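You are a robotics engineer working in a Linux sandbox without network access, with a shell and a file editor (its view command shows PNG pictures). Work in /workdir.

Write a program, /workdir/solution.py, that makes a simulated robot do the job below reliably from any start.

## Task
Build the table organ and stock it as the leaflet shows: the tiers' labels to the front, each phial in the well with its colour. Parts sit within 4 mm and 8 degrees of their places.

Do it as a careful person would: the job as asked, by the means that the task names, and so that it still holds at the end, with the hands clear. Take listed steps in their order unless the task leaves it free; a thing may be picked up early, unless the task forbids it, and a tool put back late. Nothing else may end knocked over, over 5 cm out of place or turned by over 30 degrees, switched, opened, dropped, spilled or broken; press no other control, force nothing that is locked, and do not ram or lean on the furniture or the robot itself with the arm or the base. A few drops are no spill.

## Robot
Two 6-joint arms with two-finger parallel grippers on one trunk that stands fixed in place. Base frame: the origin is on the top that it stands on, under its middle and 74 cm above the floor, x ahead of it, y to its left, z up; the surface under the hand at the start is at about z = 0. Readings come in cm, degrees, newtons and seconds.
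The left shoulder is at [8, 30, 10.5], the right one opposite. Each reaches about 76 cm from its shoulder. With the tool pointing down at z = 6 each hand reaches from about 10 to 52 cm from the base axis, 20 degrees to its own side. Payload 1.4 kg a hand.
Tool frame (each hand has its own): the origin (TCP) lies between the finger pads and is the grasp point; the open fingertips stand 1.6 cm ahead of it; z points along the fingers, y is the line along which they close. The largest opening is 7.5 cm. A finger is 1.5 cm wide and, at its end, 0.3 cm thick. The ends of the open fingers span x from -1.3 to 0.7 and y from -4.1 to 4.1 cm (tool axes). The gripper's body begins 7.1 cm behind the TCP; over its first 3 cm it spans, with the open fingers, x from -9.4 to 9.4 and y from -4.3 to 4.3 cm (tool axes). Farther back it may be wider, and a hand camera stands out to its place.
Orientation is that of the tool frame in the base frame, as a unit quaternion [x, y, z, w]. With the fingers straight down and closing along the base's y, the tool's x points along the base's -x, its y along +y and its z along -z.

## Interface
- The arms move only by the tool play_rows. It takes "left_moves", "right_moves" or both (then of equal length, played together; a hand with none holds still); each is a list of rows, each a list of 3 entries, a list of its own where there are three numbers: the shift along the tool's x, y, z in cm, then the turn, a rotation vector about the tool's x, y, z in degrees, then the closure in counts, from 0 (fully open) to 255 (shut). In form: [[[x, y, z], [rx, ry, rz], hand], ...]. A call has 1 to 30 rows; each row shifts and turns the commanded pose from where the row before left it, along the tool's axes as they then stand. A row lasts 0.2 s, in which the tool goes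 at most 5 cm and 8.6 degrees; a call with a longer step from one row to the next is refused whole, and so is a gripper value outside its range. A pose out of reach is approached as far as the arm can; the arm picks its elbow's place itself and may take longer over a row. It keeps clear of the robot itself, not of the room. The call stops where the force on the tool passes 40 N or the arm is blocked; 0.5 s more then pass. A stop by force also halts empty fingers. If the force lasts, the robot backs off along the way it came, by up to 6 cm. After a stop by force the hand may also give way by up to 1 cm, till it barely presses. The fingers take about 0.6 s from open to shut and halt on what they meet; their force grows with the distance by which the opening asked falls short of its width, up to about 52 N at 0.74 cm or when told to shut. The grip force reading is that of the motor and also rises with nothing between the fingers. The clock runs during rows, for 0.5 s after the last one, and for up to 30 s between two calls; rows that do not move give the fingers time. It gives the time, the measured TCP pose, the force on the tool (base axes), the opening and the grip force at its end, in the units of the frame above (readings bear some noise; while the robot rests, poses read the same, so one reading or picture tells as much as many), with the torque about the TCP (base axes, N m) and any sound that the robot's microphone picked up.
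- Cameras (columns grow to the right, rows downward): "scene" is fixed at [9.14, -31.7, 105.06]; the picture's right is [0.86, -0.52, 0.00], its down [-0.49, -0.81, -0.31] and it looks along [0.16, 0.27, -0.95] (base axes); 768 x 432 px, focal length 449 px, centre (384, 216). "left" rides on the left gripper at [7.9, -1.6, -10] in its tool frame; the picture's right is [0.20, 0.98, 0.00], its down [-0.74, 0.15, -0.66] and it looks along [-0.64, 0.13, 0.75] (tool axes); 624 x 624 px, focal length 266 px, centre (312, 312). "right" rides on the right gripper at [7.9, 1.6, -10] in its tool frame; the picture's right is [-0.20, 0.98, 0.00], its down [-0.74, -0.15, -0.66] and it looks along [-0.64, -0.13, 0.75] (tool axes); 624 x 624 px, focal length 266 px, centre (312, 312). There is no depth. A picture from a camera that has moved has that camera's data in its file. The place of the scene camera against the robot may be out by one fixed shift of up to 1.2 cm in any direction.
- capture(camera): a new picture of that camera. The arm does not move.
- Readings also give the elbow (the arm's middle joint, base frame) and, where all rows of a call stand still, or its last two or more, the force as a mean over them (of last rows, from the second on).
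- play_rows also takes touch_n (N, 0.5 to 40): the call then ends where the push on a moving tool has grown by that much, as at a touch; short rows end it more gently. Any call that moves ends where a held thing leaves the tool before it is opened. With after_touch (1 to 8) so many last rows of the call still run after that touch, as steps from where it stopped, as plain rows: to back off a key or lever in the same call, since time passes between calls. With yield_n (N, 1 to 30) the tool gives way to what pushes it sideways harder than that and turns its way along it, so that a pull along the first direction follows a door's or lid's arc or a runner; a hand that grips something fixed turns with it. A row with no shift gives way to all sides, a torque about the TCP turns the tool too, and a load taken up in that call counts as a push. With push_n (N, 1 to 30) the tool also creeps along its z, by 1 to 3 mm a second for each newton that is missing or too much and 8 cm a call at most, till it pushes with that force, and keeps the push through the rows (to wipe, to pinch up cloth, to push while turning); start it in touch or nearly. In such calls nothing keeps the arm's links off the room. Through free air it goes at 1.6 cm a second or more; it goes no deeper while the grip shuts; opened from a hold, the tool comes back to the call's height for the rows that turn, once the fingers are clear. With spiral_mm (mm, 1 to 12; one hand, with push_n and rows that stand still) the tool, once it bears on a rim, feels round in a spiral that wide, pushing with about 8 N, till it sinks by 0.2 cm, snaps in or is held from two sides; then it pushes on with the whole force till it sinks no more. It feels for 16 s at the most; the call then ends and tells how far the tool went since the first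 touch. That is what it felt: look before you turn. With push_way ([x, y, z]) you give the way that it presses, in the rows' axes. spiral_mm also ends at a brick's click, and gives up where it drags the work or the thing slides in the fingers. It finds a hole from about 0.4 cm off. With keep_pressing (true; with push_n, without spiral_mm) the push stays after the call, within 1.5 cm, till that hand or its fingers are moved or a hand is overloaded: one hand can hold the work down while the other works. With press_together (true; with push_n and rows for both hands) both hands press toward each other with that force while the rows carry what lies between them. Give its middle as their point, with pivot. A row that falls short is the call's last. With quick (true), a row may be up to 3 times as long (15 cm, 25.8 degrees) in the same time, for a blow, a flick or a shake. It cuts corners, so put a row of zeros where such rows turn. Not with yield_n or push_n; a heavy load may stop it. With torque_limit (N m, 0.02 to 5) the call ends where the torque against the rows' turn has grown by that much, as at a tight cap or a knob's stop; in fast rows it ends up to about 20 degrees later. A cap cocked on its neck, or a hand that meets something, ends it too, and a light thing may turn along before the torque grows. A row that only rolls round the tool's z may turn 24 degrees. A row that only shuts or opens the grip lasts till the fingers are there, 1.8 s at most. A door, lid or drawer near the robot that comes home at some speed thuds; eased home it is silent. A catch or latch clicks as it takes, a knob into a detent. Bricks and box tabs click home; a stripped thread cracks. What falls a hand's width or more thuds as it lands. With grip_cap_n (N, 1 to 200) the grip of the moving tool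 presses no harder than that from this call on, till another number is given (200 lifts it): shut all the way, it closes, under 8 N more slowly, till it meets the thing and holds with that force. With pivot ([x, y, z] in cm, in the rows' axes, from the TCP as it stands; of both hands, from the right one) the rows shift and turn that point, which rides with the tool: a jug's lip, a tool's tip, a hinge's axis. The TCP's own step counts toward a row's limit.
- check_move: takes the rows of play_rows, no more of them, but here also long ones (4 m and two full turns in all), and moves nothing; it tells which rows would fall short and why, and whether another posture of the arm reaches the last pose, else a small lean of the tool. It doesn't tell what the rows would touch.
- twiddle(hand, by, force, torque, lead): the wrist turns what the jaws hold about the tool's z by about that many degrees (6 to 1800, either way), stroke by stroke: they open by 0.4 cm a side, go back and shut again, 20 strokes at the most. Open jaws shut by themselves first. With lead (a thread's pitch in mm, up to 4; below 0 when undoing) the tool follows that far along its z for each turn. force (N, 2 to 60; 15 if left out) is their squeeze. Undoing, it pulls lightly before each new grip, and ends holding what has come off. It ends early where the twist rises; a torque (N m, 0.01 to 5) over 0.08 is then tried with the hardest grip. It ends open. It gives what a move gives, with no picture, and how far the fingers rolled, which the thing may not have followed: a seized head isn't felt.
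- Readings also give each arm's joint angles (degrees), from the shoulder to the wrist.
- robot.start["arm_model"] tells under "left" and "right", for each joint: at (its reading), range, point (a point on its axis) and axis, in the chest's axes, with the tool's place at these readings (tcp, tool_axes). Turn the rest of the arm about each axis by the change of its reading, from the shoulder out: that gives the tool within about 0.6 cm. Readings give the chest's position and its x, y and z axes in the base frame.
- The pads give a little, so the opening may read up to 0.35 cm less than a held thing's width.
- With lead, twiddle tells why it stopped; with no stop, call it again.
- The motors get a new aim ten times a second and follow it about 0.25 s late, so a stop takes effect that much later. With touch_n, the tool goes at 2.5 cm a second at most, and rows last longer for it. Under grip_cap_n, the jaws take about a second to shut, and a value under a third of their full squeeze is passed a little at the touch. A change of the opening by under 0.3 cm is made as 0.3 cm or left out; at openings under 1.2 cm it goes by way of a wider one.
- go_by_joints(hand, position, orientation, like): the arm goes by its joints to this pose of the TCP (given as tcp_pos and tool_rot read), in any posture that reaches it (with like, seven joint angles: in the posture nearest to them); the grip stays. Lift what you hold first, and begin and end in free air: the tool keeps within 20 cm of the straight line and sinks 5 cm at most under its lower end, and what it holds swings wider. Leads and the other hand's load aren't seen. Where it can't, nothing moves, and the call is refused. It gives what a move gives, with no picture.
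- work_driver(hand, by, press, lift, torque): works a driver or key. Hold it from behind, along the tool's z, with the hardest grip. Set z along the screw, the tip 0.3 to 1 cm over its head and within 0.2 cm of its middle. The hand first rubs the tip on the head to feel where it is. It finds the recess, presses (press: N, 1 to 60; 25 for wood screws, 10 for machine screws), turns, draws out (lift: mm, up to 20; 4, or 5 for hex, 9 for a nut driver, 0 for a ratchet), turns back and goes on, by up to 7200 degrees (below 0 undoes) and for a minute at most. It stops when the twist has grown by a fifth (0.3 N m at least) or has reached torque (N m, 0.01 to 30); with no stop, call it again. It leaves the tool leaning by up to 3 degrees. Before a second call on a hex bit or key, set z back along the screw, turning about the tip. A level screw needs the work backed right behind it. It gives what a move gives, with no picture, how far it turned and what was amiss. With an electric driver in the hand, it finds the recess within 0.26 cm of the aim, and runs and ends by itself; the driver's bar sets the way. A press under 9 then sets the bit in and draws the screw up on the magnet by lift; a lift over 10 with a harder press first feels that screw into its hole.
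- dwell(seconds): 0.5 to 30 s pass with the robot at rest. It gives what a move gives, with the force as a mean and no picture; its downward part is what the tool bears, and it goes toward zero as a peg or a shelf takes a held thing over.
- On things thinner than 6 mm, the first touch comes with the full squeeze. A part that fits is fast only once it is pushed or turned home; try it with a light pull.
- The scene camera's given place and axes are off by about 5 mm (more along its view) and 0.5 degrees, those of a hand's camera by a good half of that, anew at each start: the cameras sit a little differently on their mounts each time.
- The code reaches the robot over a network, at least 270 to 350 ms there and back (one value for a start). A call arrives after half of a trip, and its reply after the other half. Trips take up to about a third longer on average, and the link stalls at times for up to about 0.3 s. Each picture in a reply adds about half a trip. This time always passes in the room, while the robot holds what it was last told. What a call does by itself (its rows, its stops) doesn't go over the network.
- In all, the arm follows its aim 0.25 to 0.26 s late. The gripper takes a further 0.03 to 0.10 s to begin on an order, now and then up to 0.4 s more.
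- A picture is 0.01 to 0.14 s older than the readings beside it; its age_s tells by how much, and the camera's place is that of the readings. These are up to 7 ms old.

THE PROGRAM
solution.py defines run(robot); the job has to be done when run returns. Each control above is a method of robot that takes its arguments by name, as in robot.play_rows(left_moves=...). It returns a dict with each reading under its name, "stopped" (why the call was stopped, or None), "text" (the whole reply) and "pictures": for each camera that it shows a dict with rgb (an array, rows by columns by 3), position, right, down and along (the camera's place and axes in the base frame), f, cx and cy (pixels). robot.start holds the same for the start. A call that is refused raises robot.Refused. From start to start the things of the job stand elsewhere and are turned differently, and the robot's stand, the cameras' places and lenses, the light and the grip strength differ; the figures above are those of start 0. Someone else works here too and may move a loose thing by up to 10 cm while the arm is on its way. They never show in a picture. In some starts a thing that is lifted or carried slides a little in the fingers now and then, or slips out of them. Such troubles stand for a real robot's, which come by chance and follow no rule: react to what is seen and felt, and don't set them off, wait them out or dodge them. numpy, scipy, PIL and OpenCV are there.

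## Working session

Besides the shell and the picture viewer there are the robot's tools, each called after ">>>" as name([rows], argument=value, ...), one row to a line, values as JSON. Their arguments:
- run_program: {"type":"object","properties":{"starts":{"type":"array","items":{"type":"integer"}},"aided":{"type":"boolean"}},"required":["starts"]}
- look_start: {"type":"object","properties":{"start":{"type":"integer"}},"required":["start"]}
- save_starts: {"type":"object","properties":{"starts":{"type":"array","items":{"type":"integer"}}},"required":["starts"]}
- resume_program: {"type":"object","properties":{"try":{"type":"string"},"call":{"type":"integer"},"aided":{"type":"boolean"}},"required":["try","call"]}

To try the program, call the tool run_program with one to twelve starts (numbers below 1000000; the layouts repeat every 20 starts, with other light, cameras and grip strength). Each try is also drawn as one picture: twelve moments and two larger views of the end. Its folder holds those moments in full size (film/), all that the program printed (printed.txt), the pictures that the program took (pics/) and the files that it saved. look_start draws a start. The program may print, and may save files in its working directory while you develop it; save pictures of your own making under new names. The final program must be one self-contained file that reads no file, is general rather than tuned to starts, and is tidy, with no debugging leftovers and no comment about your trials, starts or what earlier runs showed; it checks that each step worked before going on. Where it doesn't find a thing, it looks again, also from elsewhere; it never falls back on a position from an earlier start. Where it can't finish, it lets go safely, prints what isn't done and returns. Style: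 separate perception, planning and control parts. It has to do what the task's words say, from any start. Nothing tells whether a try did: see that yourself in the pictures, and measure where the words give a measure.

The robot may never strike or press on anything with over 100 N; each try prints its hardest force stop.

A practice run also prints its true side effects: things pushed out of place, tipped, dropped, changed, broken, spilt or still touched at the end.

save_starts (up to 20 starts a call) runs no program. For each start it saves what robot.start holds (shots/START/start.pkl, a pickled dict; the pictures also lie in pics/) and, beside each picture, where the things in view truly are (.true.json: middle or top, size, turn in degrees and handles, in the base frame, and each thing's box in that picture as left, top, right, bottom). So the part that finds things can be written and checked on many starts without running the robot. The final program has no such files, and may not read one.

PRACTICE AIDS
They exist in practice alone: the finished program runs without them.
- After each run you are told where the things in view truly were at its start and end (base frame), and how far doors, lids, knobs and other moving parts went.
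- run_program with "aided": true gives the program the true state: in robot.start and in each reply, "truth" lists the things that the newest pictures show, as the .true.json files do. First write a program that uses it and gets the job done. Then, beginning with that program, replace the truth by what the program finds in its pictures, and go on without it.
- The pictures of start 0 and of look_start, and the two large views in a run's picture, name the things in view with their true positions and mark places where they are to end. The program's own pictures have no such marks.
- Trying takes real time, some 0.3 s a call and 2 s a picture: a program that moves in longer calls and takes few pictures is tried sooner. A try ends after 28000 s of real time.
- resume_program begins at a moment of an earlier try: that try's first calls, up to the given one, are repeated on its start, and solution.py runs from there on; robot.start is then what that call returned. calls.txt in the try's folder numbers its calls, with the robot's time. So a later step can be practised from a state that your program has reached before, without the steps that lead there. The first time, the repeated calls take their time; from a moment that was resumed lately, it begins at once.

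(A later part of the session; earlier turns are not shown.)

```bash
cd /workdir; ls; grep -E 'hover|swept|entry|entered|down|RESULT|held off|TROUBLE|!' runs/017_start40/log.txt | cut -c1-220
```

```text
G.json
an.py
ba.py
ba2.py
build.sh
cl.py
cs.py
d1.py
db.py
db2.py
dev_solution.py
es.py
g1.py
g2.py
g3.py
geo.py
ke.py
ke2.py
lb.py
lf.py
lg.sh
lib0.py
m.py
mock.py
ov.py
peek.py
pics
pq.py
pq2.py
q.py
rl.py
runs
shots
solution.py
src
src_011
src_012
src_016
start0
sv.py
t1.py
ta.py
tab.py
tb.py
tf.py
tp.py
tq.py
tr.py
ts.py
tt.py
v
vw.py
 24   hover (0, 0, 0) [0.54 0.03 2.76 0.52 0.03 2.73] [  0.11 -30.03   0.08] [0.5 0.3 0.2]
 25   swept [0.   0.05 2.32 0.04 0.05 2.38] [  0.31 -30.75  -0.18] [1.6 0.2 1.3]
 26   entry [0.08 0.   1.74 0.2  0.   1.72] [-0.05 -0.76 -0.39] [-2.3  0.9 -2.1]
 28   entered [0.04 0.03 1.76 0.09 0.03 1.8 ] [ 0.12 -0.91 -0.17] [-2.3  0.9 -2.1]
 31   down [0.06 0.54 0.32 0.08 0.52 1.12] [ 2.64 -0.15 -0.06] [-0.3  0.8  3.3]
 31 RESULT False
 40   hover (0, 0, 0) [0.52 0.06 2.72 0.51 0.06 2.74] [  0.34 -30.11   0.02] [1.4 0.  0.7]
 41   swept [-0.03  0.07  2.49 -0.08  0.06  2.55] [  0.51 -30.62   0.11] [1.8 0.  0.4]
 42   entry [0.12 0.15 2.22 0.09 0.15 2.32] [ 0.32 -1.24  0.1 ] [-2.4 -0.1  2.3]
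 44   entered [0.1  0.22 2.49 0.07 0.22 2.33] [-0.53 -1.38  0.12] [-2.4 -0.1  2.3]
 44 RESULT False
 52   hover (0, 0, 0) [ 0.55 -0.    2.8   0.57 -0.    2.74] [  0.13 -29.87  -0.01] [ 0.3 -0.9 -0.8]
 53   swept [0.09 0.07 2.48 0.08 0.07 2.51] [  0.46 -30.97   0.  ] [2.4 0.  0.3]
 54   entry [0.24 0.17 2.14 0.23 0.17 2.31] [ 0.56 -1.49  0.02] [-3.5  0.3  1.6]
 56   entered [0.16 0.16 2.48 0.02 0.16 2.3 ] [-0.55 -1.51  0.49] [-3.5  0.3  1.6]
 56 RESULT False
 64   hover (0, 0, 0) [0.53 0.01 2.72 0.51 0.01 2.67] [  0.17 -30.33   0.13] [ 1.2 -0.6  0.6]
 65   swept [0.02 0.15 2.47 0.07 0.15 2.53] [  0.45 -30.62  -0.17] [2.9 0.6 1.1]
 66   entry [0.02 0.07 2.09 0.09 0.07 2.1 ] [ 0.03 -0.52 -0.24] [-1.9  0.  -1.5]
 68   entered [-0.01  0.17  2.08  0.02  0.17  2.19] [ 0.39 -0.51 -0.1 ] [-1.9  0.  -1.5]
 71   down [0.05 0.52 0.24 0.03 0.5  1.12] [ 2.86 -0.13  0.03] [0.7 0.9 4.9]
 71 RESULT False
 82   hover (0, 0, 0) [ 0.47 -0.    2.65  0.45 -0.    2.7 ] [  0.58 -29.91  -0.01] [2.4 0.1 0.8]
 83   swept [0.01 0.02 2.53 0.02 0.02 2.58] [  0.57 -30.52  -0.08] [ 2.3  0.  -0.2]
 84   entry [0.1  0.16 2.2  0.13 0.16 2.2 ] [ 0.   -1.58 -0.09] [-2.8 -2.   0.7]
 86   entered [0.13 0.2  2.49 0.03 0.19 2.04] [-1.41 -1.81  0.34] [-2.8 -2.   0.7]
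 86 RESULT False
 93   hover (0, 0, 0) [0.52 0.01 2.76 0.55 0.01 2.73] [  0.21 -29.9   -0.09] [ 0.2 -0.1  0. ]
 94   swept [ 0.02 -0.04  2.52  0.03 -0.04  2.52] [  0.33 -30.83  -0.05] [ 3.   0.2 -0.2]
 95   entry [0.17 0.16 2.19 0.09 0.15 2.26] [ 0.27 -1.48  0.24] [-0.8  0.4  1.4]
 97   entered [0.14 0.17 2.45 0.03 0.16 2.22] [-0.74 -1.53  0.36] [-0.8  0.4  1.4]
 97 RESULT False
105   hover (0, 0, 0) [ 0.53 -0.01  2.74  0.56 -0.01  2.72] [  0.23 -29.88  -0.08] [ 0.8 -0.2  0.5]
106   swept [ 0.04  0.07  2.46 -0.03  0.07  2.55] [  0.67 -31.01   0.14] [ 2.4 -0.3 -0.1]
107   entry [0.17 0.22 2.14 0.05 0.21 2.34] [ 0.69 -1.73  0.39] [-0.6 -1.   3. ]
109   entered [0.16 0.19 2.43 0.01 0.19 2.35] [-0.22 -1.77  0.47] [-0.6 -1.   3. ]
109 RESULT False
117   hover (0, 0, 0) [ 0.52 -0.02  2.81  0.56 -0.02  2.76] [  0.14 -30.16  -0.08] [-0.1 -0.2 -0.2]
118   swept [0.12 0.04 2.39 0.07 0.04 2.45] [  0.55 -31.1    0.12] [2.8 0.  0.9]
119   entry [0.21 0.22 2.19 0.02 0.22 2.48] [ 0.98 -1.55  0.62] [-2.   0.4  3.7]
121   entered [ 0.15  0.14  2.51 -0.07  0.14  2.55] [ 0.14 -1.69  0.7 ] [-2.   0.4  3.7]
121 RESULT False
129   hover (0, 0, 0) [ 0.53 -0.02  2.71  0.55 -0.02  2.65] [  0.14 -30.29  -0.02] [ 1.   0.3 -0.1]
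130   swept [-0.11  0.06  2.52 -0.04  0.06  2.54] [  0.31 -31.    -0.26] [ 2.3  0.5 -0.2]
131   entry [0.11 0.22 2.29 0.09 0.22 2.46] [ 0.55 -1.55  0.05] [-1.8 -0.4  1.5]
133   entered [0.08 0.24 2.5  0.07 0.24 2.37] [-0.42 -1.66  0.04] [-1.8 -0.4  1.5]
142   hover (0, 0, 0) [0.55 0.05 2.7  0.54 0.05 2.78] [  0.6  -30.33  -0.02] [-1.1 -0.1 -1.5]
143   swept [0.04 0.12 2.46 0.03 0.12 2.5 ] [  0.49 -30.89  -0.02] [ 2.8 -0.6  0.7]
144   entry [0.13 0.25 2.22 0.14 0.25 2.39] [ 0.58 -1.23 -0.03] [-3.2 -0.4  2.3]
146   entered [0.07 0.13 2.51 0.05 0.12 1.91] [-1.94 -1.16  0.08] [-3.2 -0.4  2.3]
157   hover (0.13, 0, -0.05) [ 0.62 -0.01  2.66  0.6  -0.01  2.72] [  0.57 -30.15   0.01] [0.8 0.2 1.1]
158   swept [0.14 0.02 2.44 0.1  0.02 2.42] [  0.32 -30.81   0.14] [1.7 0.4 0. ]
159   entry [0.24 0.12 2.24 0.16 0.12 2.32] [ 0.28 -1.19  0.25] [-2.7  0.9  2.8]
161   entered [0.16 0.1  2.47 0.12 0.1  2.24] [-0.72 -1.32  0.12] [-2.7  0.9  2.8]
171   hover (-0.13, 0, 0.05) [0.43 0.02 2.78 0.38 0.02 2.79] [  0.43 -29.89   0.1 ] [-1.1  0.1 -2.3]
172   swept [-0.04  0.06  2.56 -0.05  0.06  2.56] [  0.41 -30.97  -0.01] [2.8 0.2 0.3]
173   entry [-0.09  0.05  1.93  0.01  0.05  1.77] [-0.53 -0.67 -0.31] [-3.4 -0.1 -2.3]
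175   entered [-0.07  0.07  1.95  0.02  0.07  1.79] [-0.52 -0.7  -0.26] [-3.4 -0.1 -2.3]
178   down [ 0.01 -0.02  0.04  0.06 -0.02  0.04] [-0.01 -0.17 -0.18] [ 3.  -0.2  2.8]
```

```bash
cd /workdir; wc -l src/*; cat build.sh; cat src/a_geometry.py src/b_models.py
```

```text
   105 src/a_geometry.py
   461 src/b_models.py
    90 src/c_world.py
   532 src/d_perception.py
   227 src/d_search.py
    27 src/dev_log.py
    11 src/dev_truth.py
   354 src/e_planning.py
   437 src/f_control.py
   121 src/g_job.py
    13 src/z_kit.py
  2378 total
#!/bin/bash
# build.sh [final | RUNPREFIX CALL]
cd /workdir/src
cat a_geometry.py b_models.py z_kit.py dev_log.py c_world.py d_perception.py $(ls d_search.py 2>/dev/null) e_planning.py f_control.py g_job.py > ../dev_solution.py
cd ..
if [ "$1" = final ]; then grep -v '#DEV' dev_solution.py > solution.py; else cp dev_solution.py solution.py; fi
if [ -n "$2" ]; then python -c "
import glob;f=glob.glob('runs/$1*/state_$2.pkl')[0];open('solution.py','a').write('\nDEV_N=$2\nDEV_STATE='+repr(open(f,'rb').read())+'\n');print(f)"; fi
python -c "import solution"
"""Builds the table organ and stocks it as the leaflet shows.

The hand cameras find the parts by their edges and colours. One Kalman filter tracks the
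parts together with the errors of the two arms. A planner picks grips and paths that are
clear, and each part is seated by touch and looked at afterwards.
Lengths are in cm, poses are 4 x 4 matrices in the base frame.
"""
from collections import namedtuple
from contextlib import suppress
from functools import cached_property, lru_cache, partial

import cv2
import numpy as np
from scipy.optimize import linear_sum_assignment
from scipy.spatial.transform import Rotation

RANDOM = np.random.default_rng(1)

# ======================================================================================
# Geometry
# ======================================================================================

X, Y, Z = 0, 1, 2
POINT_DOWN = np.diag([-1.0, 1.0, -1.0, 1.0])


def shift(x=0.0, y=0.0, z=0.0):
    """Translation; like all helpers here, it takes arrays as well."""
    offset = np.stack(np.broadcast_arrays(x, y, z), -1)
    pose = np.tile(np.eye(4), offset.shape[:-1] + (1, 1))
    pose[..., :3, 3] = offset
    return pose


def turn(axis, degrees):
    angle = np.radians(degrees)
    i, j = (axis + 1) % 3, (axis + 2) % 3
    pose = np.tile(np.eye(4), np.shape(angle) + (1, 1))
    pose[..., i, i] = pose[..., j, j] = np.cos(angle)
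    pose[..., j, i] = np.sin(angle)
    pose[..., i, j] = -np.sin(angle)
    return pose


def frame(rotation, position):
    pose = np.eye(4)
    pose[:3, :3] = Rotation.from_matrix(rotation).as_matrix()
    pose[:3, 3] = position
    return pose


def inverse(pose):
    back = pose.copy()
    back[..., :3, :3] = pose[..., :3, :3].swapaxes(-1, -2)
    back[..., :3, 3:] = -back[..., :3, :3] @ pose[..., :3, 3:]
    return back


def carry(pose, points):
    return points @ pose[..., :3, :3].swapaxes(-1, -2) + pose[..., None, :3, 3]


def nudge(pose, twist):
    """Shifts a pose and turns it about its own origin; the twist is in the outer axes."""
    twist = np.asarray(twist, float)
    rotation = Rotation.from_rotvec(twist[..., 3:].reshape(-1, 3)).as_matrix()
    rotation = rotation.reshape(twist.shape[:-1] + (3, 3)) @ pose[..., :3, :3]
    moved = np.tile(np.eye(4), rotation.shape[:-2] + (1, 1))
    moved[..., :3, :3] = rotation
    moved[..., :3, 3] = pose[..., :3, 3] + twist[..., :3]
    return moved


def twist_between(start, end):
    rotation = end[..., :3, :3] @ start[..., :3, :3].swapaxes(-1, -2)
    angle = Rotation.from_matrix(rotation.reshape(-1, 3, 3)).as_rotvec()
    offset = end[..., :3, 3] - start[..., :3, 3]
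    return np.concatenate([offset, angle.reshape(offset.shape)], -1)


def straight(start, end, step):
    """Poses along the straight way from start to end, at most so many cm and four degrees apart."""
    twist = twist_between(start, end)
    count = 1 + int(max(length(twist[:3]) / step, length(twist[3:]) / 0.07))
    return nudge(start, np.arange(1, count + 1)[:, None] / count * twist)


def spread(cm, degrees):
    """Six standard deviations of a twist."""
    return np.r_[np.broadcast_to(cm, 3), np.radians(np.broadcast_to(degrees, 3))]


def length(vectors):
    return np.linalg.norm(vectors, axis=-1)


def unit(vectors):
    return vectors / (length(vectors)[..., None] + 1e-12)


def tool_pose(point, heading, tilt):
    """The fingers point down at the point, leaning by tilt toward the heading."""
    return shift(*point) @ turn(Z, heading) @ turn(Y, -np.asarray(tilt)) @ POINT_DOWN


# ======================================================================================
# Models of the kit and of the robot
# ======================================================================================

# The tool's pose on the part, the part's width there, the opening to come in with, a cost,
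# and the way (tool axes) along which the open hand leaves.
Grip = namedtuple("Grip", "pose width opening cost away", defaults=[(0, 0, -5.5)])


STEP = 0.15     # between the samples on an edge

# Brightness, red over green and blue over green, all as logarithms.
PAINTS = {"wood": (4.75, 0.33, -0.48), "dark wood": (4.5, 0.35, -0.27), "black": (4.0, 0.17, -0.12),
          "white": (5.4, 0.07, -0.11), "yellow": (5.05, 0.17, -0.87), "orange": (4.95, 0.52, -0.6),
          "green": (4.7, -0.4, -0.54), "pink": (5.15, 0.44, 0.03), "purple": (4.85, 0.35, 0.4),
          "brown": (4.6, 0.36, -0.3), "blue": (4.8, -0.22, 0.32), "red": (4.65, 0.9, -0.17)}


class Shape:
    """A part in its own frame: origin at the middle of its foot, front toward -x."""

    def __init__(self, name):
        self.name = name
        self.points = np.zeros((0, 3))      # samples on the edges
        self.tangents = np.zeros((0, 3))
        self.outlines = np.zeros((0, 4))    # samples on round sides: axis point, +-radius
        self.boxes = np.zeros((0, 2, 3))    # solids: low and high corner
        self.drums = np.zeros((0, 5))       # solids: x, y, radius, bottom, top
        self.spots = np.zeros((0, 3))       # points on the faces, with their paints
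        self.paints = []
        self.grips = []
        self.twins = np.eye(4)[None]        # turns that leave the part as it was
        self.rests = [np.eye(4)]            # the ways it can lie on a level top, upright first
        self.racks = []                     # where the board has a rack for it
        self.keys = np.zeros((1, 3))        # the points that have to meet its seat
        self.way_in = shift(z=[0.35, -0.5])  # poses from the rim of its seat; the first is in free air
        self.round = False
        self.delicate = False               # its seat gives way: no pushing, and the other hand watches
        self.squeeze = 200

    def add_edge(self, points, tangents):
        self.points = np.vstack([self.points, points])
        self.tangents = np.vstack([self.tangents, np.broadcast_to(tangents, points.shape)])

    def line(self, start, end):
        start, way = np.array(start, float), np.subtract(end, start)
        count = max(2, round(length(way) / STEP))
        self.add_edge(start + (np.arange(count)[:, None] + 0.5) / count * way, unit(way))

    def loop(self, corners):
        for start, end in zip(corners, corners[1:] + corners[:1]):
            self.line(start, end)

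    def rectangle(self, xs, ys, z):
        self.loop([(xs[i], ys[j], z) for i, j in ((0, 0), (1, 0), (1, 1), (0, 1))])

    def circle(self, x, y, z, radius):
        angle = np.linspace(0, 2 * np.pi, round(2 * np.pi * radius / STEP), endpoint=False)
        out = np.c_[np.cos(angle), np.sin(angle), 0 * angle]
        self.add_edge([x, y, z] + radius * out, np.cross([0, 0, 1], out))

    def box(self, xs, ys, zs):
        self.boxes = np.vstack([self.boxes, np.sort(np.transpose([xs, ys, zs]), 0)[None]])

    def block(self, xs, ys, zs):
        self.box(xs, ys, zs)
        for z in zs:
            self.rectangle(xs, ys, z)
        for x in xs:
            for y in ys:
                self.line((x, y, zs[0]), (x, y, zs[1]))

    def drum(self, x, y, radius, zs, outlined=False):
        self.drums = np.vstack([self.drums, (x, y, radius, *zs)])
        if outlined:
            heights = np.arange(zs[0] + STEP / 2, zs[1], STEP)
            self.outlines = np.vstack([self.outlines, [(x, y, z, way * radius)
                                                       for way in (-1, 1) for z in heights]])

    def paint(self, name, xs, ys, zs):
        spots = np.stack(np.meshgrid(xs, ys, zs), -1).reshape(-1, 3)
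        self.spots = np.vstack([self.spots, spots])
        self.paints += [name] * len(spots)

    def paint_round(self, name, radius, zs):
        for angle in np.arange(12) * np.pi / 6:
            self.paint(name, radius * np.cos(angle), radius * np.sin(angle), zs)

    def finish(self, *lying):
        reach = self.drums[:, 2:3]
        corners = np.vstack([self.boxes.reshape(-1, 3), self.points,
                             np.c_[self.drums[:, :2] - reach, self.drums[:, 3]],
                             np.c_[self.drums[:, :2] + reach, self.drums[:, 4]]])
        limits = np.transpose([corners.min(0), corners.max(0)])
        self.corners = np.stack(np.meshgrid(*limits), -1).reshape(-1, 3)
        self.middle = limits.mean(1)
        self.radius = length(self.corners - self.middle).max()
        inner = RANDOM.uniform(*limits.T, (3000, 3))
        self.core = inner[self.distance(inner) < -0.3][:30]
        self.rests += [self.grounded(attitude) for attitude in lying]
        return self

    def grounded(self, poses):
        """The poses, raised or lowered till the part just touches z = 0."""
        return shift(z=-carry(poses, self.corners)[..., Z].min(-1)) @ poses

    def edges_from(self, eye):
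        """Edge samples and their tangents, with the outlines as seen from the eye."""
        toward, radius = eye[:2] - self.outlines[:, :2], self.outlines[:, 3:]
        sine = np.minimum(abs(radius) / length(toward)[:, None], 1)
        toward = unit(toward)
        rim = self.outlines[:, :3].copy()
        rim[:, :2] += abs(radius) * sine * toward
        rim[:, :2] += radius * np.sqrt(1 - sine ** 2) * toward[:, ::-1] * [1, -1]
        return (np.vstack([self.points, rim]),
                np.vstack([self.tangents, np.tile([0, 0, 1.0], (len(rim), 1))]))

    def hides(self, eye, points, skin=0.04):
        """Which of the points lie behind this part as seen from the eye."""
        ray = points - eye
        end = 1 - 0.1 / length(ray)[:, None]
        with np.errstate(all="ignore"):
            low = (self.boxes[:, 0] + skin - eye) / ray[:, None]
            high = (self.boxes[:, 1] - skin - eye) / ray[:, None]
            enter, leave = np.minimum(low, high).max(2), np.maximum(low, high).min(2)
            hidden = ((enter < leave) & (enter < end) & (leave > 0)).any(1)
            offset = eye[:2] - self.drums[:, :2]
            a, b = (ray[:, :2] ** 2).sum(1)[:, None], ray[:, :2] @ offset.T
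            root = np.sqrt(b * b - a * ((offset ** 2).sum(1) - (self.drums[:, 2] - skin) ** 2))
            low = (self.drums[:, 3] + skin - eye[2]) / ray[:, 2:]
            high = (self.drums[:, 4] - skin - eye[2]) / ray[:, 2:]
            enter = np.maximum((-b - root) / a, np.minimum(low, high))
            leave = np.minimum((-b + root) / a, np.maximum(low, high))
            return hidden | ((enter < leave) & (enter < end) & (leave > 0)).any(1)

    def distance(self, points):
        """Signed distance of the points from the solids."""
        x, y, z = np.ascontiguousarray(points.T)
        nearest = np.full(len(points), np.inf)
        outside = [[np.maximum(lo - v, v - hi) for v, lo, hi in zip((x, y, z), *box)]
                   for box in self.boxes]
        outside += [[np.hypot(x - cx, y - cy) - radius, np.maximum(bottom - z, z - top)]
                    for cx, cy, radius, bottom, top in self.drums]
        for parts in outside:
            away = np.sqrt(sum(np.maximum(part, 0) ** 2 for part in parts))
            nearest = np.minimum(nearest, away + np.minimum(np.maximum.reduce(parts), 0))
        return nearest

    @cached_property
    def hull(self):
        """Balls that stand for the part while it is carried."""
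        axes = [np.linspace(lo, hi, int((hi - lo) / 1.5) + 2)
                for lo, hi in zip(self.corners.min(0), self.corners.max(0))]
        inner = np.stack(np.meshgrid(*axes), -1).reshape(-1, 3)
        points = np.vstack([inner[self.distance(inner) < 0.05], self.points[::12]])
        return np.c_[points, np.zeros(len(points))]


BOARD_TOP = 1.2
PLINTH_TOP = 1.59
CHANNEL_X, CHANNEL_Y, CHANNEL_TOP = 2.0, 8.8, 2.76
RING_X, RING_TOP = -9.19, 2.39
STEPS = ((-8.48, 2.38), (-3.57, 4.96), (1.44, 7.57))     # front edge and height
PIN_XS, PIN_HEIGHT = (-6.2, -1.19, 3.82), 1.43
POST_X, POST_TOP, FORK_X, FORK_BOTTOM, SLOT = 6.34, 14.98, 7.41, 12.52, 0.87
TIER_TOP, WELL_FLOOR, WELL_YS = 1.67, 0.5, (5.0, 0.0, -5.0)
RACK_X, SIDE_RACK_YS, CREST_RACK_Y = 1.0, (14.5, 19.0), -14.5
LEAFLET_LEAN = 29.2
FOOT = 0.03     # a part's rounded bottom edge shows this far up


def board_shape():
    """The work board with its racks, in the frame of the plinth that stands on it."""
    shape = Shape("board")
    shape.rectangle((-12.48, 14.31), (-39.3, 40.9), FOOT)
    shape.box((-12.48, 14.31), (-39.3, 40.9), (-BOARD_TOP, 0))
    for y, gap in zip((*SIDE_RACK_YS, CREST_RACK_Y), (0.74, 0.74, 0.62)):
        for way in (-1, 1):
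            ys = (y + way * gap, y + way * (gap + 0.51))
            shape.box((RACK_X - 6, RACK_X + 6), ys, (0, 1.2))
            shape.rectangle((RACK_X - 6, RACK_X + 6), ys, 1.2)
    return shape.finish()


def plinth_shape():
    shape = Shape("plinth")
    shape.block((-11.43, 11.35), (-10.95, 10.95), (FOOT, PLINTH_TOP))
    ends, inner = (CHANNEL_X - 9.1, CHANNEL_X + 9.1), (CHANNEL_X - 8.54, CHANNEL_X + 8.54)
    for y in (-CHANNEL_Y, CHANNEL_Y):
        for z in (PLINTH_TOP, CHANNEL_TOP):
            shape.rectangle(ends, (y - 1.24, y + 1.24), z)
        for way in (-1, 1):
            shape.line((inner[0], y + way * 0.54, 2.58), (inner[1], y + way * 0.54, 2.58))
            shape.box(ends, (y + way * 0.54, y + way * 1.24), (PLINTH_TOP, 2.58))
            shape.box(ends, (y + way * 0.9, y + way * 1.24), (PLINTH_TOP, CHANNEL_TOP))
        for xs in zip(ends, inner):
            shape.line((xs[1], y - 0.54, 2.72), (xs[1], y + 0.54, 2.72))
            shape.box(xs, (y - 1.24, y + 1.24), (PLINTH_TOP, CHANNEL_TOP))
    for z, radius in ((RING_TOP, 1.56), (RING_TOP, 1.72), (PLINTH_TOP, 1.72)):
        shape.circle(RING_X, 0, z, radius)
    shape.drum(RING_X, 0, 1.71, (PLINTH_TOP, RING_TOP))
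    shape.paint("dark wood", (-4, 0, 4, 8), (-5, 0, 5), PLINTH_TOP)
    shape.paint("dark wood", -9.3, (-9, -7, -4, 4, 7, 9), PLINTH_TOP)
    return shape.finish()


def leaflet_shape():
    """The sheet lies in the y-z plane of this frame; its stand is behind it."""
    shape = Shape("leaflet")
    shape.loop([(0, -21.1, 0), (0, 21.1, 0), (0, 21.1, 30.15), (0, -21.1, 30.15)])
    for depth, bottom in ((1, 0), (4, 2), (9, 5), (14, 7.6)):
        shape.box((0, depth), (-21.1, 21.1), (bottom, 30.15 - 0.5 * bottom))
    shape.paint("white", -0.05, np.linspace(-19, 19, 9), (0.5, 29.7))
    shape.paint("white", -0.05, (-20.6, 20.6), np.linspace(3, 27, 6))
    shape.rests = [shift(z=0.2) @ turn(Y, LEAFLET_LEAN)]
    return shape.finish()


def side_shape():
    shape = Shape("side")
    fronts = [x for x, _ in STEPS] + [POST_X]
    slot = (FORK_X - SLOT / 2, FORK_X + SLOT / 2)
    profile = [(-8.48, FOOT)]
    for (x, z), back, pin in zip(STEPS, fronts[1:], PIN_XS):
        profile += [(x, z), (back, z)]
        shape.box((x, 8.48), (-0.485, 0.485), (0, z))
        shape.drum(pin, 0, 0.345, (z, z + 1.2), outlined=True)
        for height, radius in ((0, 0.345), (1.28, 0.345), (PIN_HEIGHT, 0.2)):
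            shape.circle(pin, 0, z + height, radius)
        shape.paint("wood", (x + 1.2, x + 3.6), (-0.5, 0.5), (z - 0.7, z / 2 + 0.6))
        shape.paint("wood", (x + 0.8, x + 4), 0, z)
        shape.paint("wood", x, 0, z - 0.6)
    profile += [(POST_X, POST_TOP), (slot[0], POST_TOP), (slot[0], FORK_BOTTOM),
                (slot[1], FORK_BOTTOM), (slot[1], POST_TOP), (8.48, POST_TOP), (8.48, FOOT)]
    for y in (-0.485, 0.485):
        shape.loop([(x, y, z) for x, z in profile])
    for x, z in profile:
        shape.line((x, -0.45, z), (x, 0.45, z))
    shape.box((POST_X, 8.48), (-0.485, 0.485), (0, FORK_BOTTOM))
    for xs in ((POST_X, slot[0]), (slot[1], 8.48)):
        shape.box(xs, (-0.485, 0.485), (0, POST_TOP))
    shape.paint("wood", FORK_X, (-0.5, 0.5), (3, 6, 9, 11.5))
    shape.paint("wood", POST_X, 0, (9.5, 12))
    shape.keys = np.array([(-8.5, 0, 0), (8.5, 0, 0)])
    shape.racks = [shift(RACK_X, y) @ turn(Z, way) for y in SIDE_RACK_YS for way in (0, 180)]
    # The channel's ends have no lead-in: the heel goes in first and slides back to the wall.
    x, z, pitch = np.transpose([(-0.35, 0.35, 3), (-0.35, -0.5, 3), (0.2, -0.5, 3), (0.2, -0.5, 0)])
    shape.way_in = shift(8.5 + x, 0, z) @ turn(Y, pitch) @ shift(-8.5)
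    # By the top step; by the post from the front or from behind; across the post when it lies flat.
    for x, z, heading, cost in ((2.9, 5.7, 0, 0), (3.4, 6.1, 0, 0.3), (FORK_X, 11.8, 0, 4), (FORK_X, 11.8, 180, 4)):
        for tilt in range(25 if z < 7 else 15, 61, 5):
            shape.grips.append(Grip(tool_pose((x, 0, z), heading, tilt), 0.94, 2.6, cost + abs(tilt - 35) / 20))
    for heading in (-90, 90):
        for tilt in (-45, -52, -60):
            tips = tool_pose((FORK_X, 0, 10.9), heading, tilt)
            shape.grips.append(Grip(tips @ shift(z=-1.75), 2.1, 3.8, 8, (0, 0, -3.5)))
    return shape.finish(turn(X, 90), turn(X, -90))


def crest_shape():
    shape = Shape("crest")
    shape.block((-0.363, 0.363), (-10.34, 10.34), (0.08, 4.35))
    for way in (-1, 1):
        shape.block((-0.67, 0.67), (way * 7.57, way * 8.12), (1.42, 4.36))
    shape.paint("dark wood", (-0.38, 0.38), (-9.4, -6.8, 6.8, 9.4), (1.8, 3.2))
    shape.paint("dark wood", (-0.38, 0.38), (-4, 0, 4), 3.9)
    shape.paint("dark wood", 0, np.linspace(-6, 6, 5), 4.3)
    shape.twins = turn(Z, np.array([0, 180]))
    shape.racks = [shift(RACK_X, CREST_RACK_Y) @ turn(Z, 90)]
    shape.delicate = True
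    # Leaning forward, it dips its front edge into the forks and up to their front prongs, and rises along them.
    lean, gap, dip = np.transpose([(30, 0.6, 0.24), (30, -0.35, 0.24), (15, -0.35, 0.33), (6, -0.3, 0.45),
                                   (0, -0.05, 0.7)])
    shape.way_in = shift(-SLOT / 2) @ turn(Y, -lean) @ shift(gap + 0.363, 0, -dip)
    shape.keys = np.array([(0, -CHANNEL_Y, 0), (0, CHANNEL_Y, 0)])
    for y, z, cost in ((0, 3.4, 0), (1.5, 3.3, 0.6), (-3, 3.3, 1.5)):
        for tilt in range(10, 61, 5):
            pose = tool_pose((0, y, z), 90, tilt)
            shape.grips.append(Grip(pose, 0.72, 2.6, cost + abs(tilt - 30) / 20, 3.4 * pose[Z, :3]))
    # By its top and bottom edges, when it lies flat.
    for heading in (-90, 90):
        for tilt in (10, 20, 30, 40):
            tips = shift(0.05, 0, 2.2) @ turn(Y, -90) @ tool_pose((0, 0, 0), heading, tilt)
            shape.grips.append(Grip(tips @ shift(z=-1.55), 4.3, 5.8, 8, (0, 0, -3.5)))
    return shape.finish(turn(Y, 90))


def tier_shape():
    shape = Shape("tier")
    shape.block((-2.3, 2.3), (-10, 10), (FOOT, TIER_TOP))
    for y in (-CHANNEL_Y, CHANNEL_Y):
        shape.circle(0, y, TIER_TOP, 0.4)
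    for y in WELL_YS:
        shape.circle(0, y, TIER_TOP, 1.4)
    shape.paint("own", (-1.6, 0, 1.6), (-7.4, -2.5, 2.5, 7.4), TIER_TOP)
    shape.paint("own", (-1.5, 1.5), (-9.3, 9.3), (0, TIER_TOP))
    shape.paint("own", (-2.3, 2.3), (-9, 9), 0.8)
    shape.keys = np.array([(0, -CHANNEL_Y, 0), (0, CHANNEL_Y, 0)])
    # A finger in each of two wells; one in the middle well and one on the front; right across.
    for x, y, headings, width, opening, cost in (
            (0, -2.5, (0, 180), 2.1, 3.9, 0), (0, 2.5, (0, 180), 2.1, 3.9, 0),
            (-1.75, 0, (-90, 90), 0.8, 2.6, 1.5), (0, 0, (-90, 90), 4.55, 6.0, 0)):
        for heading in headings:
            for tilt in (10, 15, 20, 25, 30):
                tips = tool_pose((x, y, WELL_FLOOR + 0.42), heading, tilt)
                shape.grips.append(Grip(tips @ shift(0.05, 0, -1.55), width, opening,
                                        cost + abs(tilt - 20) / 15, (0, 0, -3.5)))
    return shape.finish(turn(Y, 90), turn(Y, 180), turn(Y, 270))


def round_grips(shape, heights, width):
    """Grips at each lean, from straight above to that for a piece that lies on its side."""
    shape.round, shape.squeeze = True, 35
    shape.twins = turn(Z, np.arange(0, 360, 10))
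    for height, cost in heights:
        for tilt in [*range(15, 66, 5), *range(80, 131, 10), -60, -70, -80]:
            pose = tool_pose((0, 0, height), 0, tilt) @ shift(z=-0.4 if 0 < tilt < 55 else -0.75)
            shape.grips.append(Grip(pose, width, width + 1.55, cost + min(abs(tilt - 30), 40) / 20))


def phial_shape():
    shape = Shape("phial")
    shape.drum(0, 0, 1.35, (0.13, 3.61), outlined=True)
    shape.drum(0, 0, 1.05, (4.29, 5.92), outlined=True)
    shape.drum(0, 0, 1.05, (3.4, 4.5))
    for z, radius in ((0.13, 1.35), (1.27, 1.35), (4.29, 1.05), (5.92, 1.05)):
        shape.circle(0, 0, z, radius)
    shape.paint("own", (-0.45, 0, 0.45), (-0.45, 0, 0.45), 5.95)
    shape.paint_round("own", 1.06, 5.1)
    shape.paint_round("black", 1.36, 0.65)
    round_grips(shape, ((2.9, 0), (3.2, 0.3)), 2.65)
    return shape.finish(turn(Y, 90))


def pot_shape():
    shape = Shape("pot")
    shape.drum(0, 0, 1.4, (0, 3.39), outlined=True)
    for z, radius in ((FOOT, 1.4), (3.39, 1.4), (3.39, 1.15)):
        shape.circle(0, 0, z, radius)
    shape.drum(0, 0, 0.6, (3.39, 6.1))
    shape.paint_round("white", 1.43, (0.9, 2.5))
    shape.paint_round("black", 0.88, 3.4)
    shape.paint("white", (-0.2, 0.2), (-0.2, 0.2), 6.1)
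    shape.paint("white", (-0.6, 0.6), (-0.6, 0.6), -0.01)
    round_grips(shape, ((2.4, 0), (2.7, 0.3)), 2.7)
    return shape.finish(turn(Y, 90))


BOARD, PLINTH, LEAFLET = board_shape(), plinth_shape(), leaflet_shape()
SIDE, CREST, TIER, PHIAL, POT = side_shape(), crest_shape(), tier_shape(), phial_shape(), pot_shape()

# Cuts through a finger: z, near and far x, thickness (tool axes).
FINGER = ((1.55, 0.8, -0.55, 0.3), (0.8, 0.8, -1.2, 0.33), (0, 0.8, -1.8, 0.42),
          (-0.7, 0.8, -2.35, 0.55), (-1.4, 0.8, -2.9, 0.7), (-2.5, 0.7, -3.8, 1.25),
          (-3.8, 0.6, -5.5, 1.85), (-5.1, 0.5, -7.9, 2.5), (-6.3, 0.5, -9.2, 2.5))


def hand_balls(opening, sign):
    """Balls (centre, radius) that stand for the hand; sign is -1 for the left one."""
    balls = []
    for z, near, far, thickness in FINGER:
        for x in np.linspace(near, far, round((near - far) / (1 - z / 6)) + 1):
            for y in (opening / 2, opening / 2 + thickness):
                balls += [(x, y, z, 0), (x, -y, z, 0)]
    for x in np.linspace(-8.7, -0.9, 6):
        balls += [(x, y, -7.3, 0.9) for y in np.linspace(-3.6, 3.6, 5)]
    balls += [(x, y, -9.4, 2.2) for x in (-7.6, -4.8, -2) for y in (-2.5, 0, 2.5)]
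    balls += [(-4.4, 0, -17.5, 9), (8.73, 1.7 * sign, -11.2, 2.3)]
    balls += [(x, 0.2 * x * sign, -12, 1.3) for x in (2, 4, 6)]
    return np.array(balls)


def finger_outline(opening):
    """The edges of the open fingers that the hand's camera sees."""
    shape = Shape("fingers")
    near = ((0.81, 0.1, 1.55), (0.81, 0.65, -1.36), (0.51, 2.5, -5.14), (0.51, 2.5, -6.3))
    far = ((0.81, 0, 1.55), (-0.53, 0, 1.55), (-2.19, 0, -0.5), (-3.22, 0, -2.1), (-4.34, 0, -3.7))
    for way in (-1, 1):
        for chain in (near, far):
            chain = (np.array(chain) + [0, opening / 2, 0]) * [1, way, 1]
            for start, end in zip(chain, chain[1:]):
                shape.line(start, end)
    return shape.finish()


def fixture_shape():
    """The camera pole between the arms, and the arms' feet."""
    shape = Shape("fixtures")
    shape.drum(2, 0, 5, (0, 60))
    for y in (-30, 30):
        shape.drum(6, y, 6, (0, 15))
    return shape.finish()


def hand_shape(sway):
    """The other hand, with room for it to sway."""
    shape = Shape("hand")
    shape.box((-10, 1), (-6.5, 6.5), (-7, 1.6))
    shape.box((-14 - sway, 11 + sway), (-6 - sway, 6 + sway), (-27, -7 + sway))
    return shape.finish()


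FIXTURES, IDLE_HAND, BUSY_HAND = fixture_shape(), hand_shape(0), hand_shape(2.5)


class Linkage:
    """One arm's kinematics. The left arm (sign -1) is the mirror image of the right one."""

    UPPER, FORE, BEND, WRIST = 26.4, 25.22, -13.76, 7.4
    SHOULDER, HAND = np.array([2.0, 10.5]), np.array([4.4, 0.0, 16.65])
    LOW = np.array([-110, -80, 28, -87, 12, -117])
    HIGH = np.array([110, 110, 160, 87, 168, 117])

    def __init__(self, sign):
        self.sign = sign
        self.foot = np.array([6.0, -30.0 * sign, 0.0])

    def links(self, joints):
        """Shoulder, elbow, pitch joint and wrist as (reach, height), and the last link's angle."""
        angles = np.cumsum(joints[..., 1:4], -1) + [0, self.BEND, 0]
        steps = np.stack([np.sin(np.radians(angles)), np.cos(np.radians(angles))], -1)
        steps = steps * [[self.UPPER], [self.FORE], [self.WRIST]]
        steps = np.concatenate([0 * steps[..., :1, :] + self.SHOULDER, steps], -2)
        return np.cumsum(steps, -2), angles[..., 2]

    def forward(self, joints):
        points, pitch = self.links(joints)
        return (shift(*self.foot) @ turn(Z, self.sign * joints[..., 0])
                @ shift(points[..., 3, 0], 0, points[..., 3, 1]) @ turn(Y, pitch)
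                @ turn(X, self.sign * (joints[..., 4] - 90))
                @ turn(Z, self.sign * joints[..., 5]) @ shift(*self.HAND))

    def backward(self, tool):
        """Joint angles for a tool pose; out of reach, the elbow comes out below its range."""
        wrist = tool[..., :3, 3] - tool[..., :3, :3] @ self.HAND - self.foot
        swing = np.degrees(np.arctan2(wrist[..., Y], wrist[..., X]))
        axes = turn(Z, -swing) @ tool
        pitch = np.arctan2(axes[..., 0, 2], axes[..., 2, 2]) % (2 * np.pi)
        yaw = -np.degrees(np.arcsin(np.clip(axes[..., 1, 2], -1, 1)))
        roll = np.degrees(np.arctan2(axes[..., 1, 0], axes[..., 1, 1]))
        out = length(wrist[..., :2]) - self.WRIST * np.sin(pitch) - self.SHOULDER[0]
        up = wrist[..., Z] - self.WRIST * np.cos(pitch) - self.SHOULDER[1]
        cosine = (out ** 2 + up ** 2 - self.UPPER ** 2 - self.FORE ** 2) / (2 * self.UPPER * self.FORE)
        fold = np.arccos(np.clip(cosine, -1, 1))
        lean = np.degrees(np.arctan2(out, up) - np.arctan2(
            self.FORE * np.sin(fold), self.UPPER + self.FORE * np.cos(fold)))
        elbow = np.degrees(fold) - self.BEND
        return np.stack([self.sign * swing, lean, elbow, np.degrees(pitch) - lean - elbow,
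                         90 + self.sign * yaw, self.sign * roll], -1)

    def margin(self, joints):
        """Degrees left to the nearest end of a joint's useful range."""
        return np.minimum(joints - self.LOW, self.HIGH - joints).min(-1)

    def gravity_levers(self, joints):
        """How far the hand's weight sinks per turn of each joint, in units of 30 cm a radian."""
        probes = joints[..., None, :] + np.vstack([np.zeros(6), np.eye(6)])
        height = (self.forward(probes) @ [-4, 0, -11, 1])[..., Z]
        return np.degrees(height[..., :1] - height[..., 1:]) / 30
```

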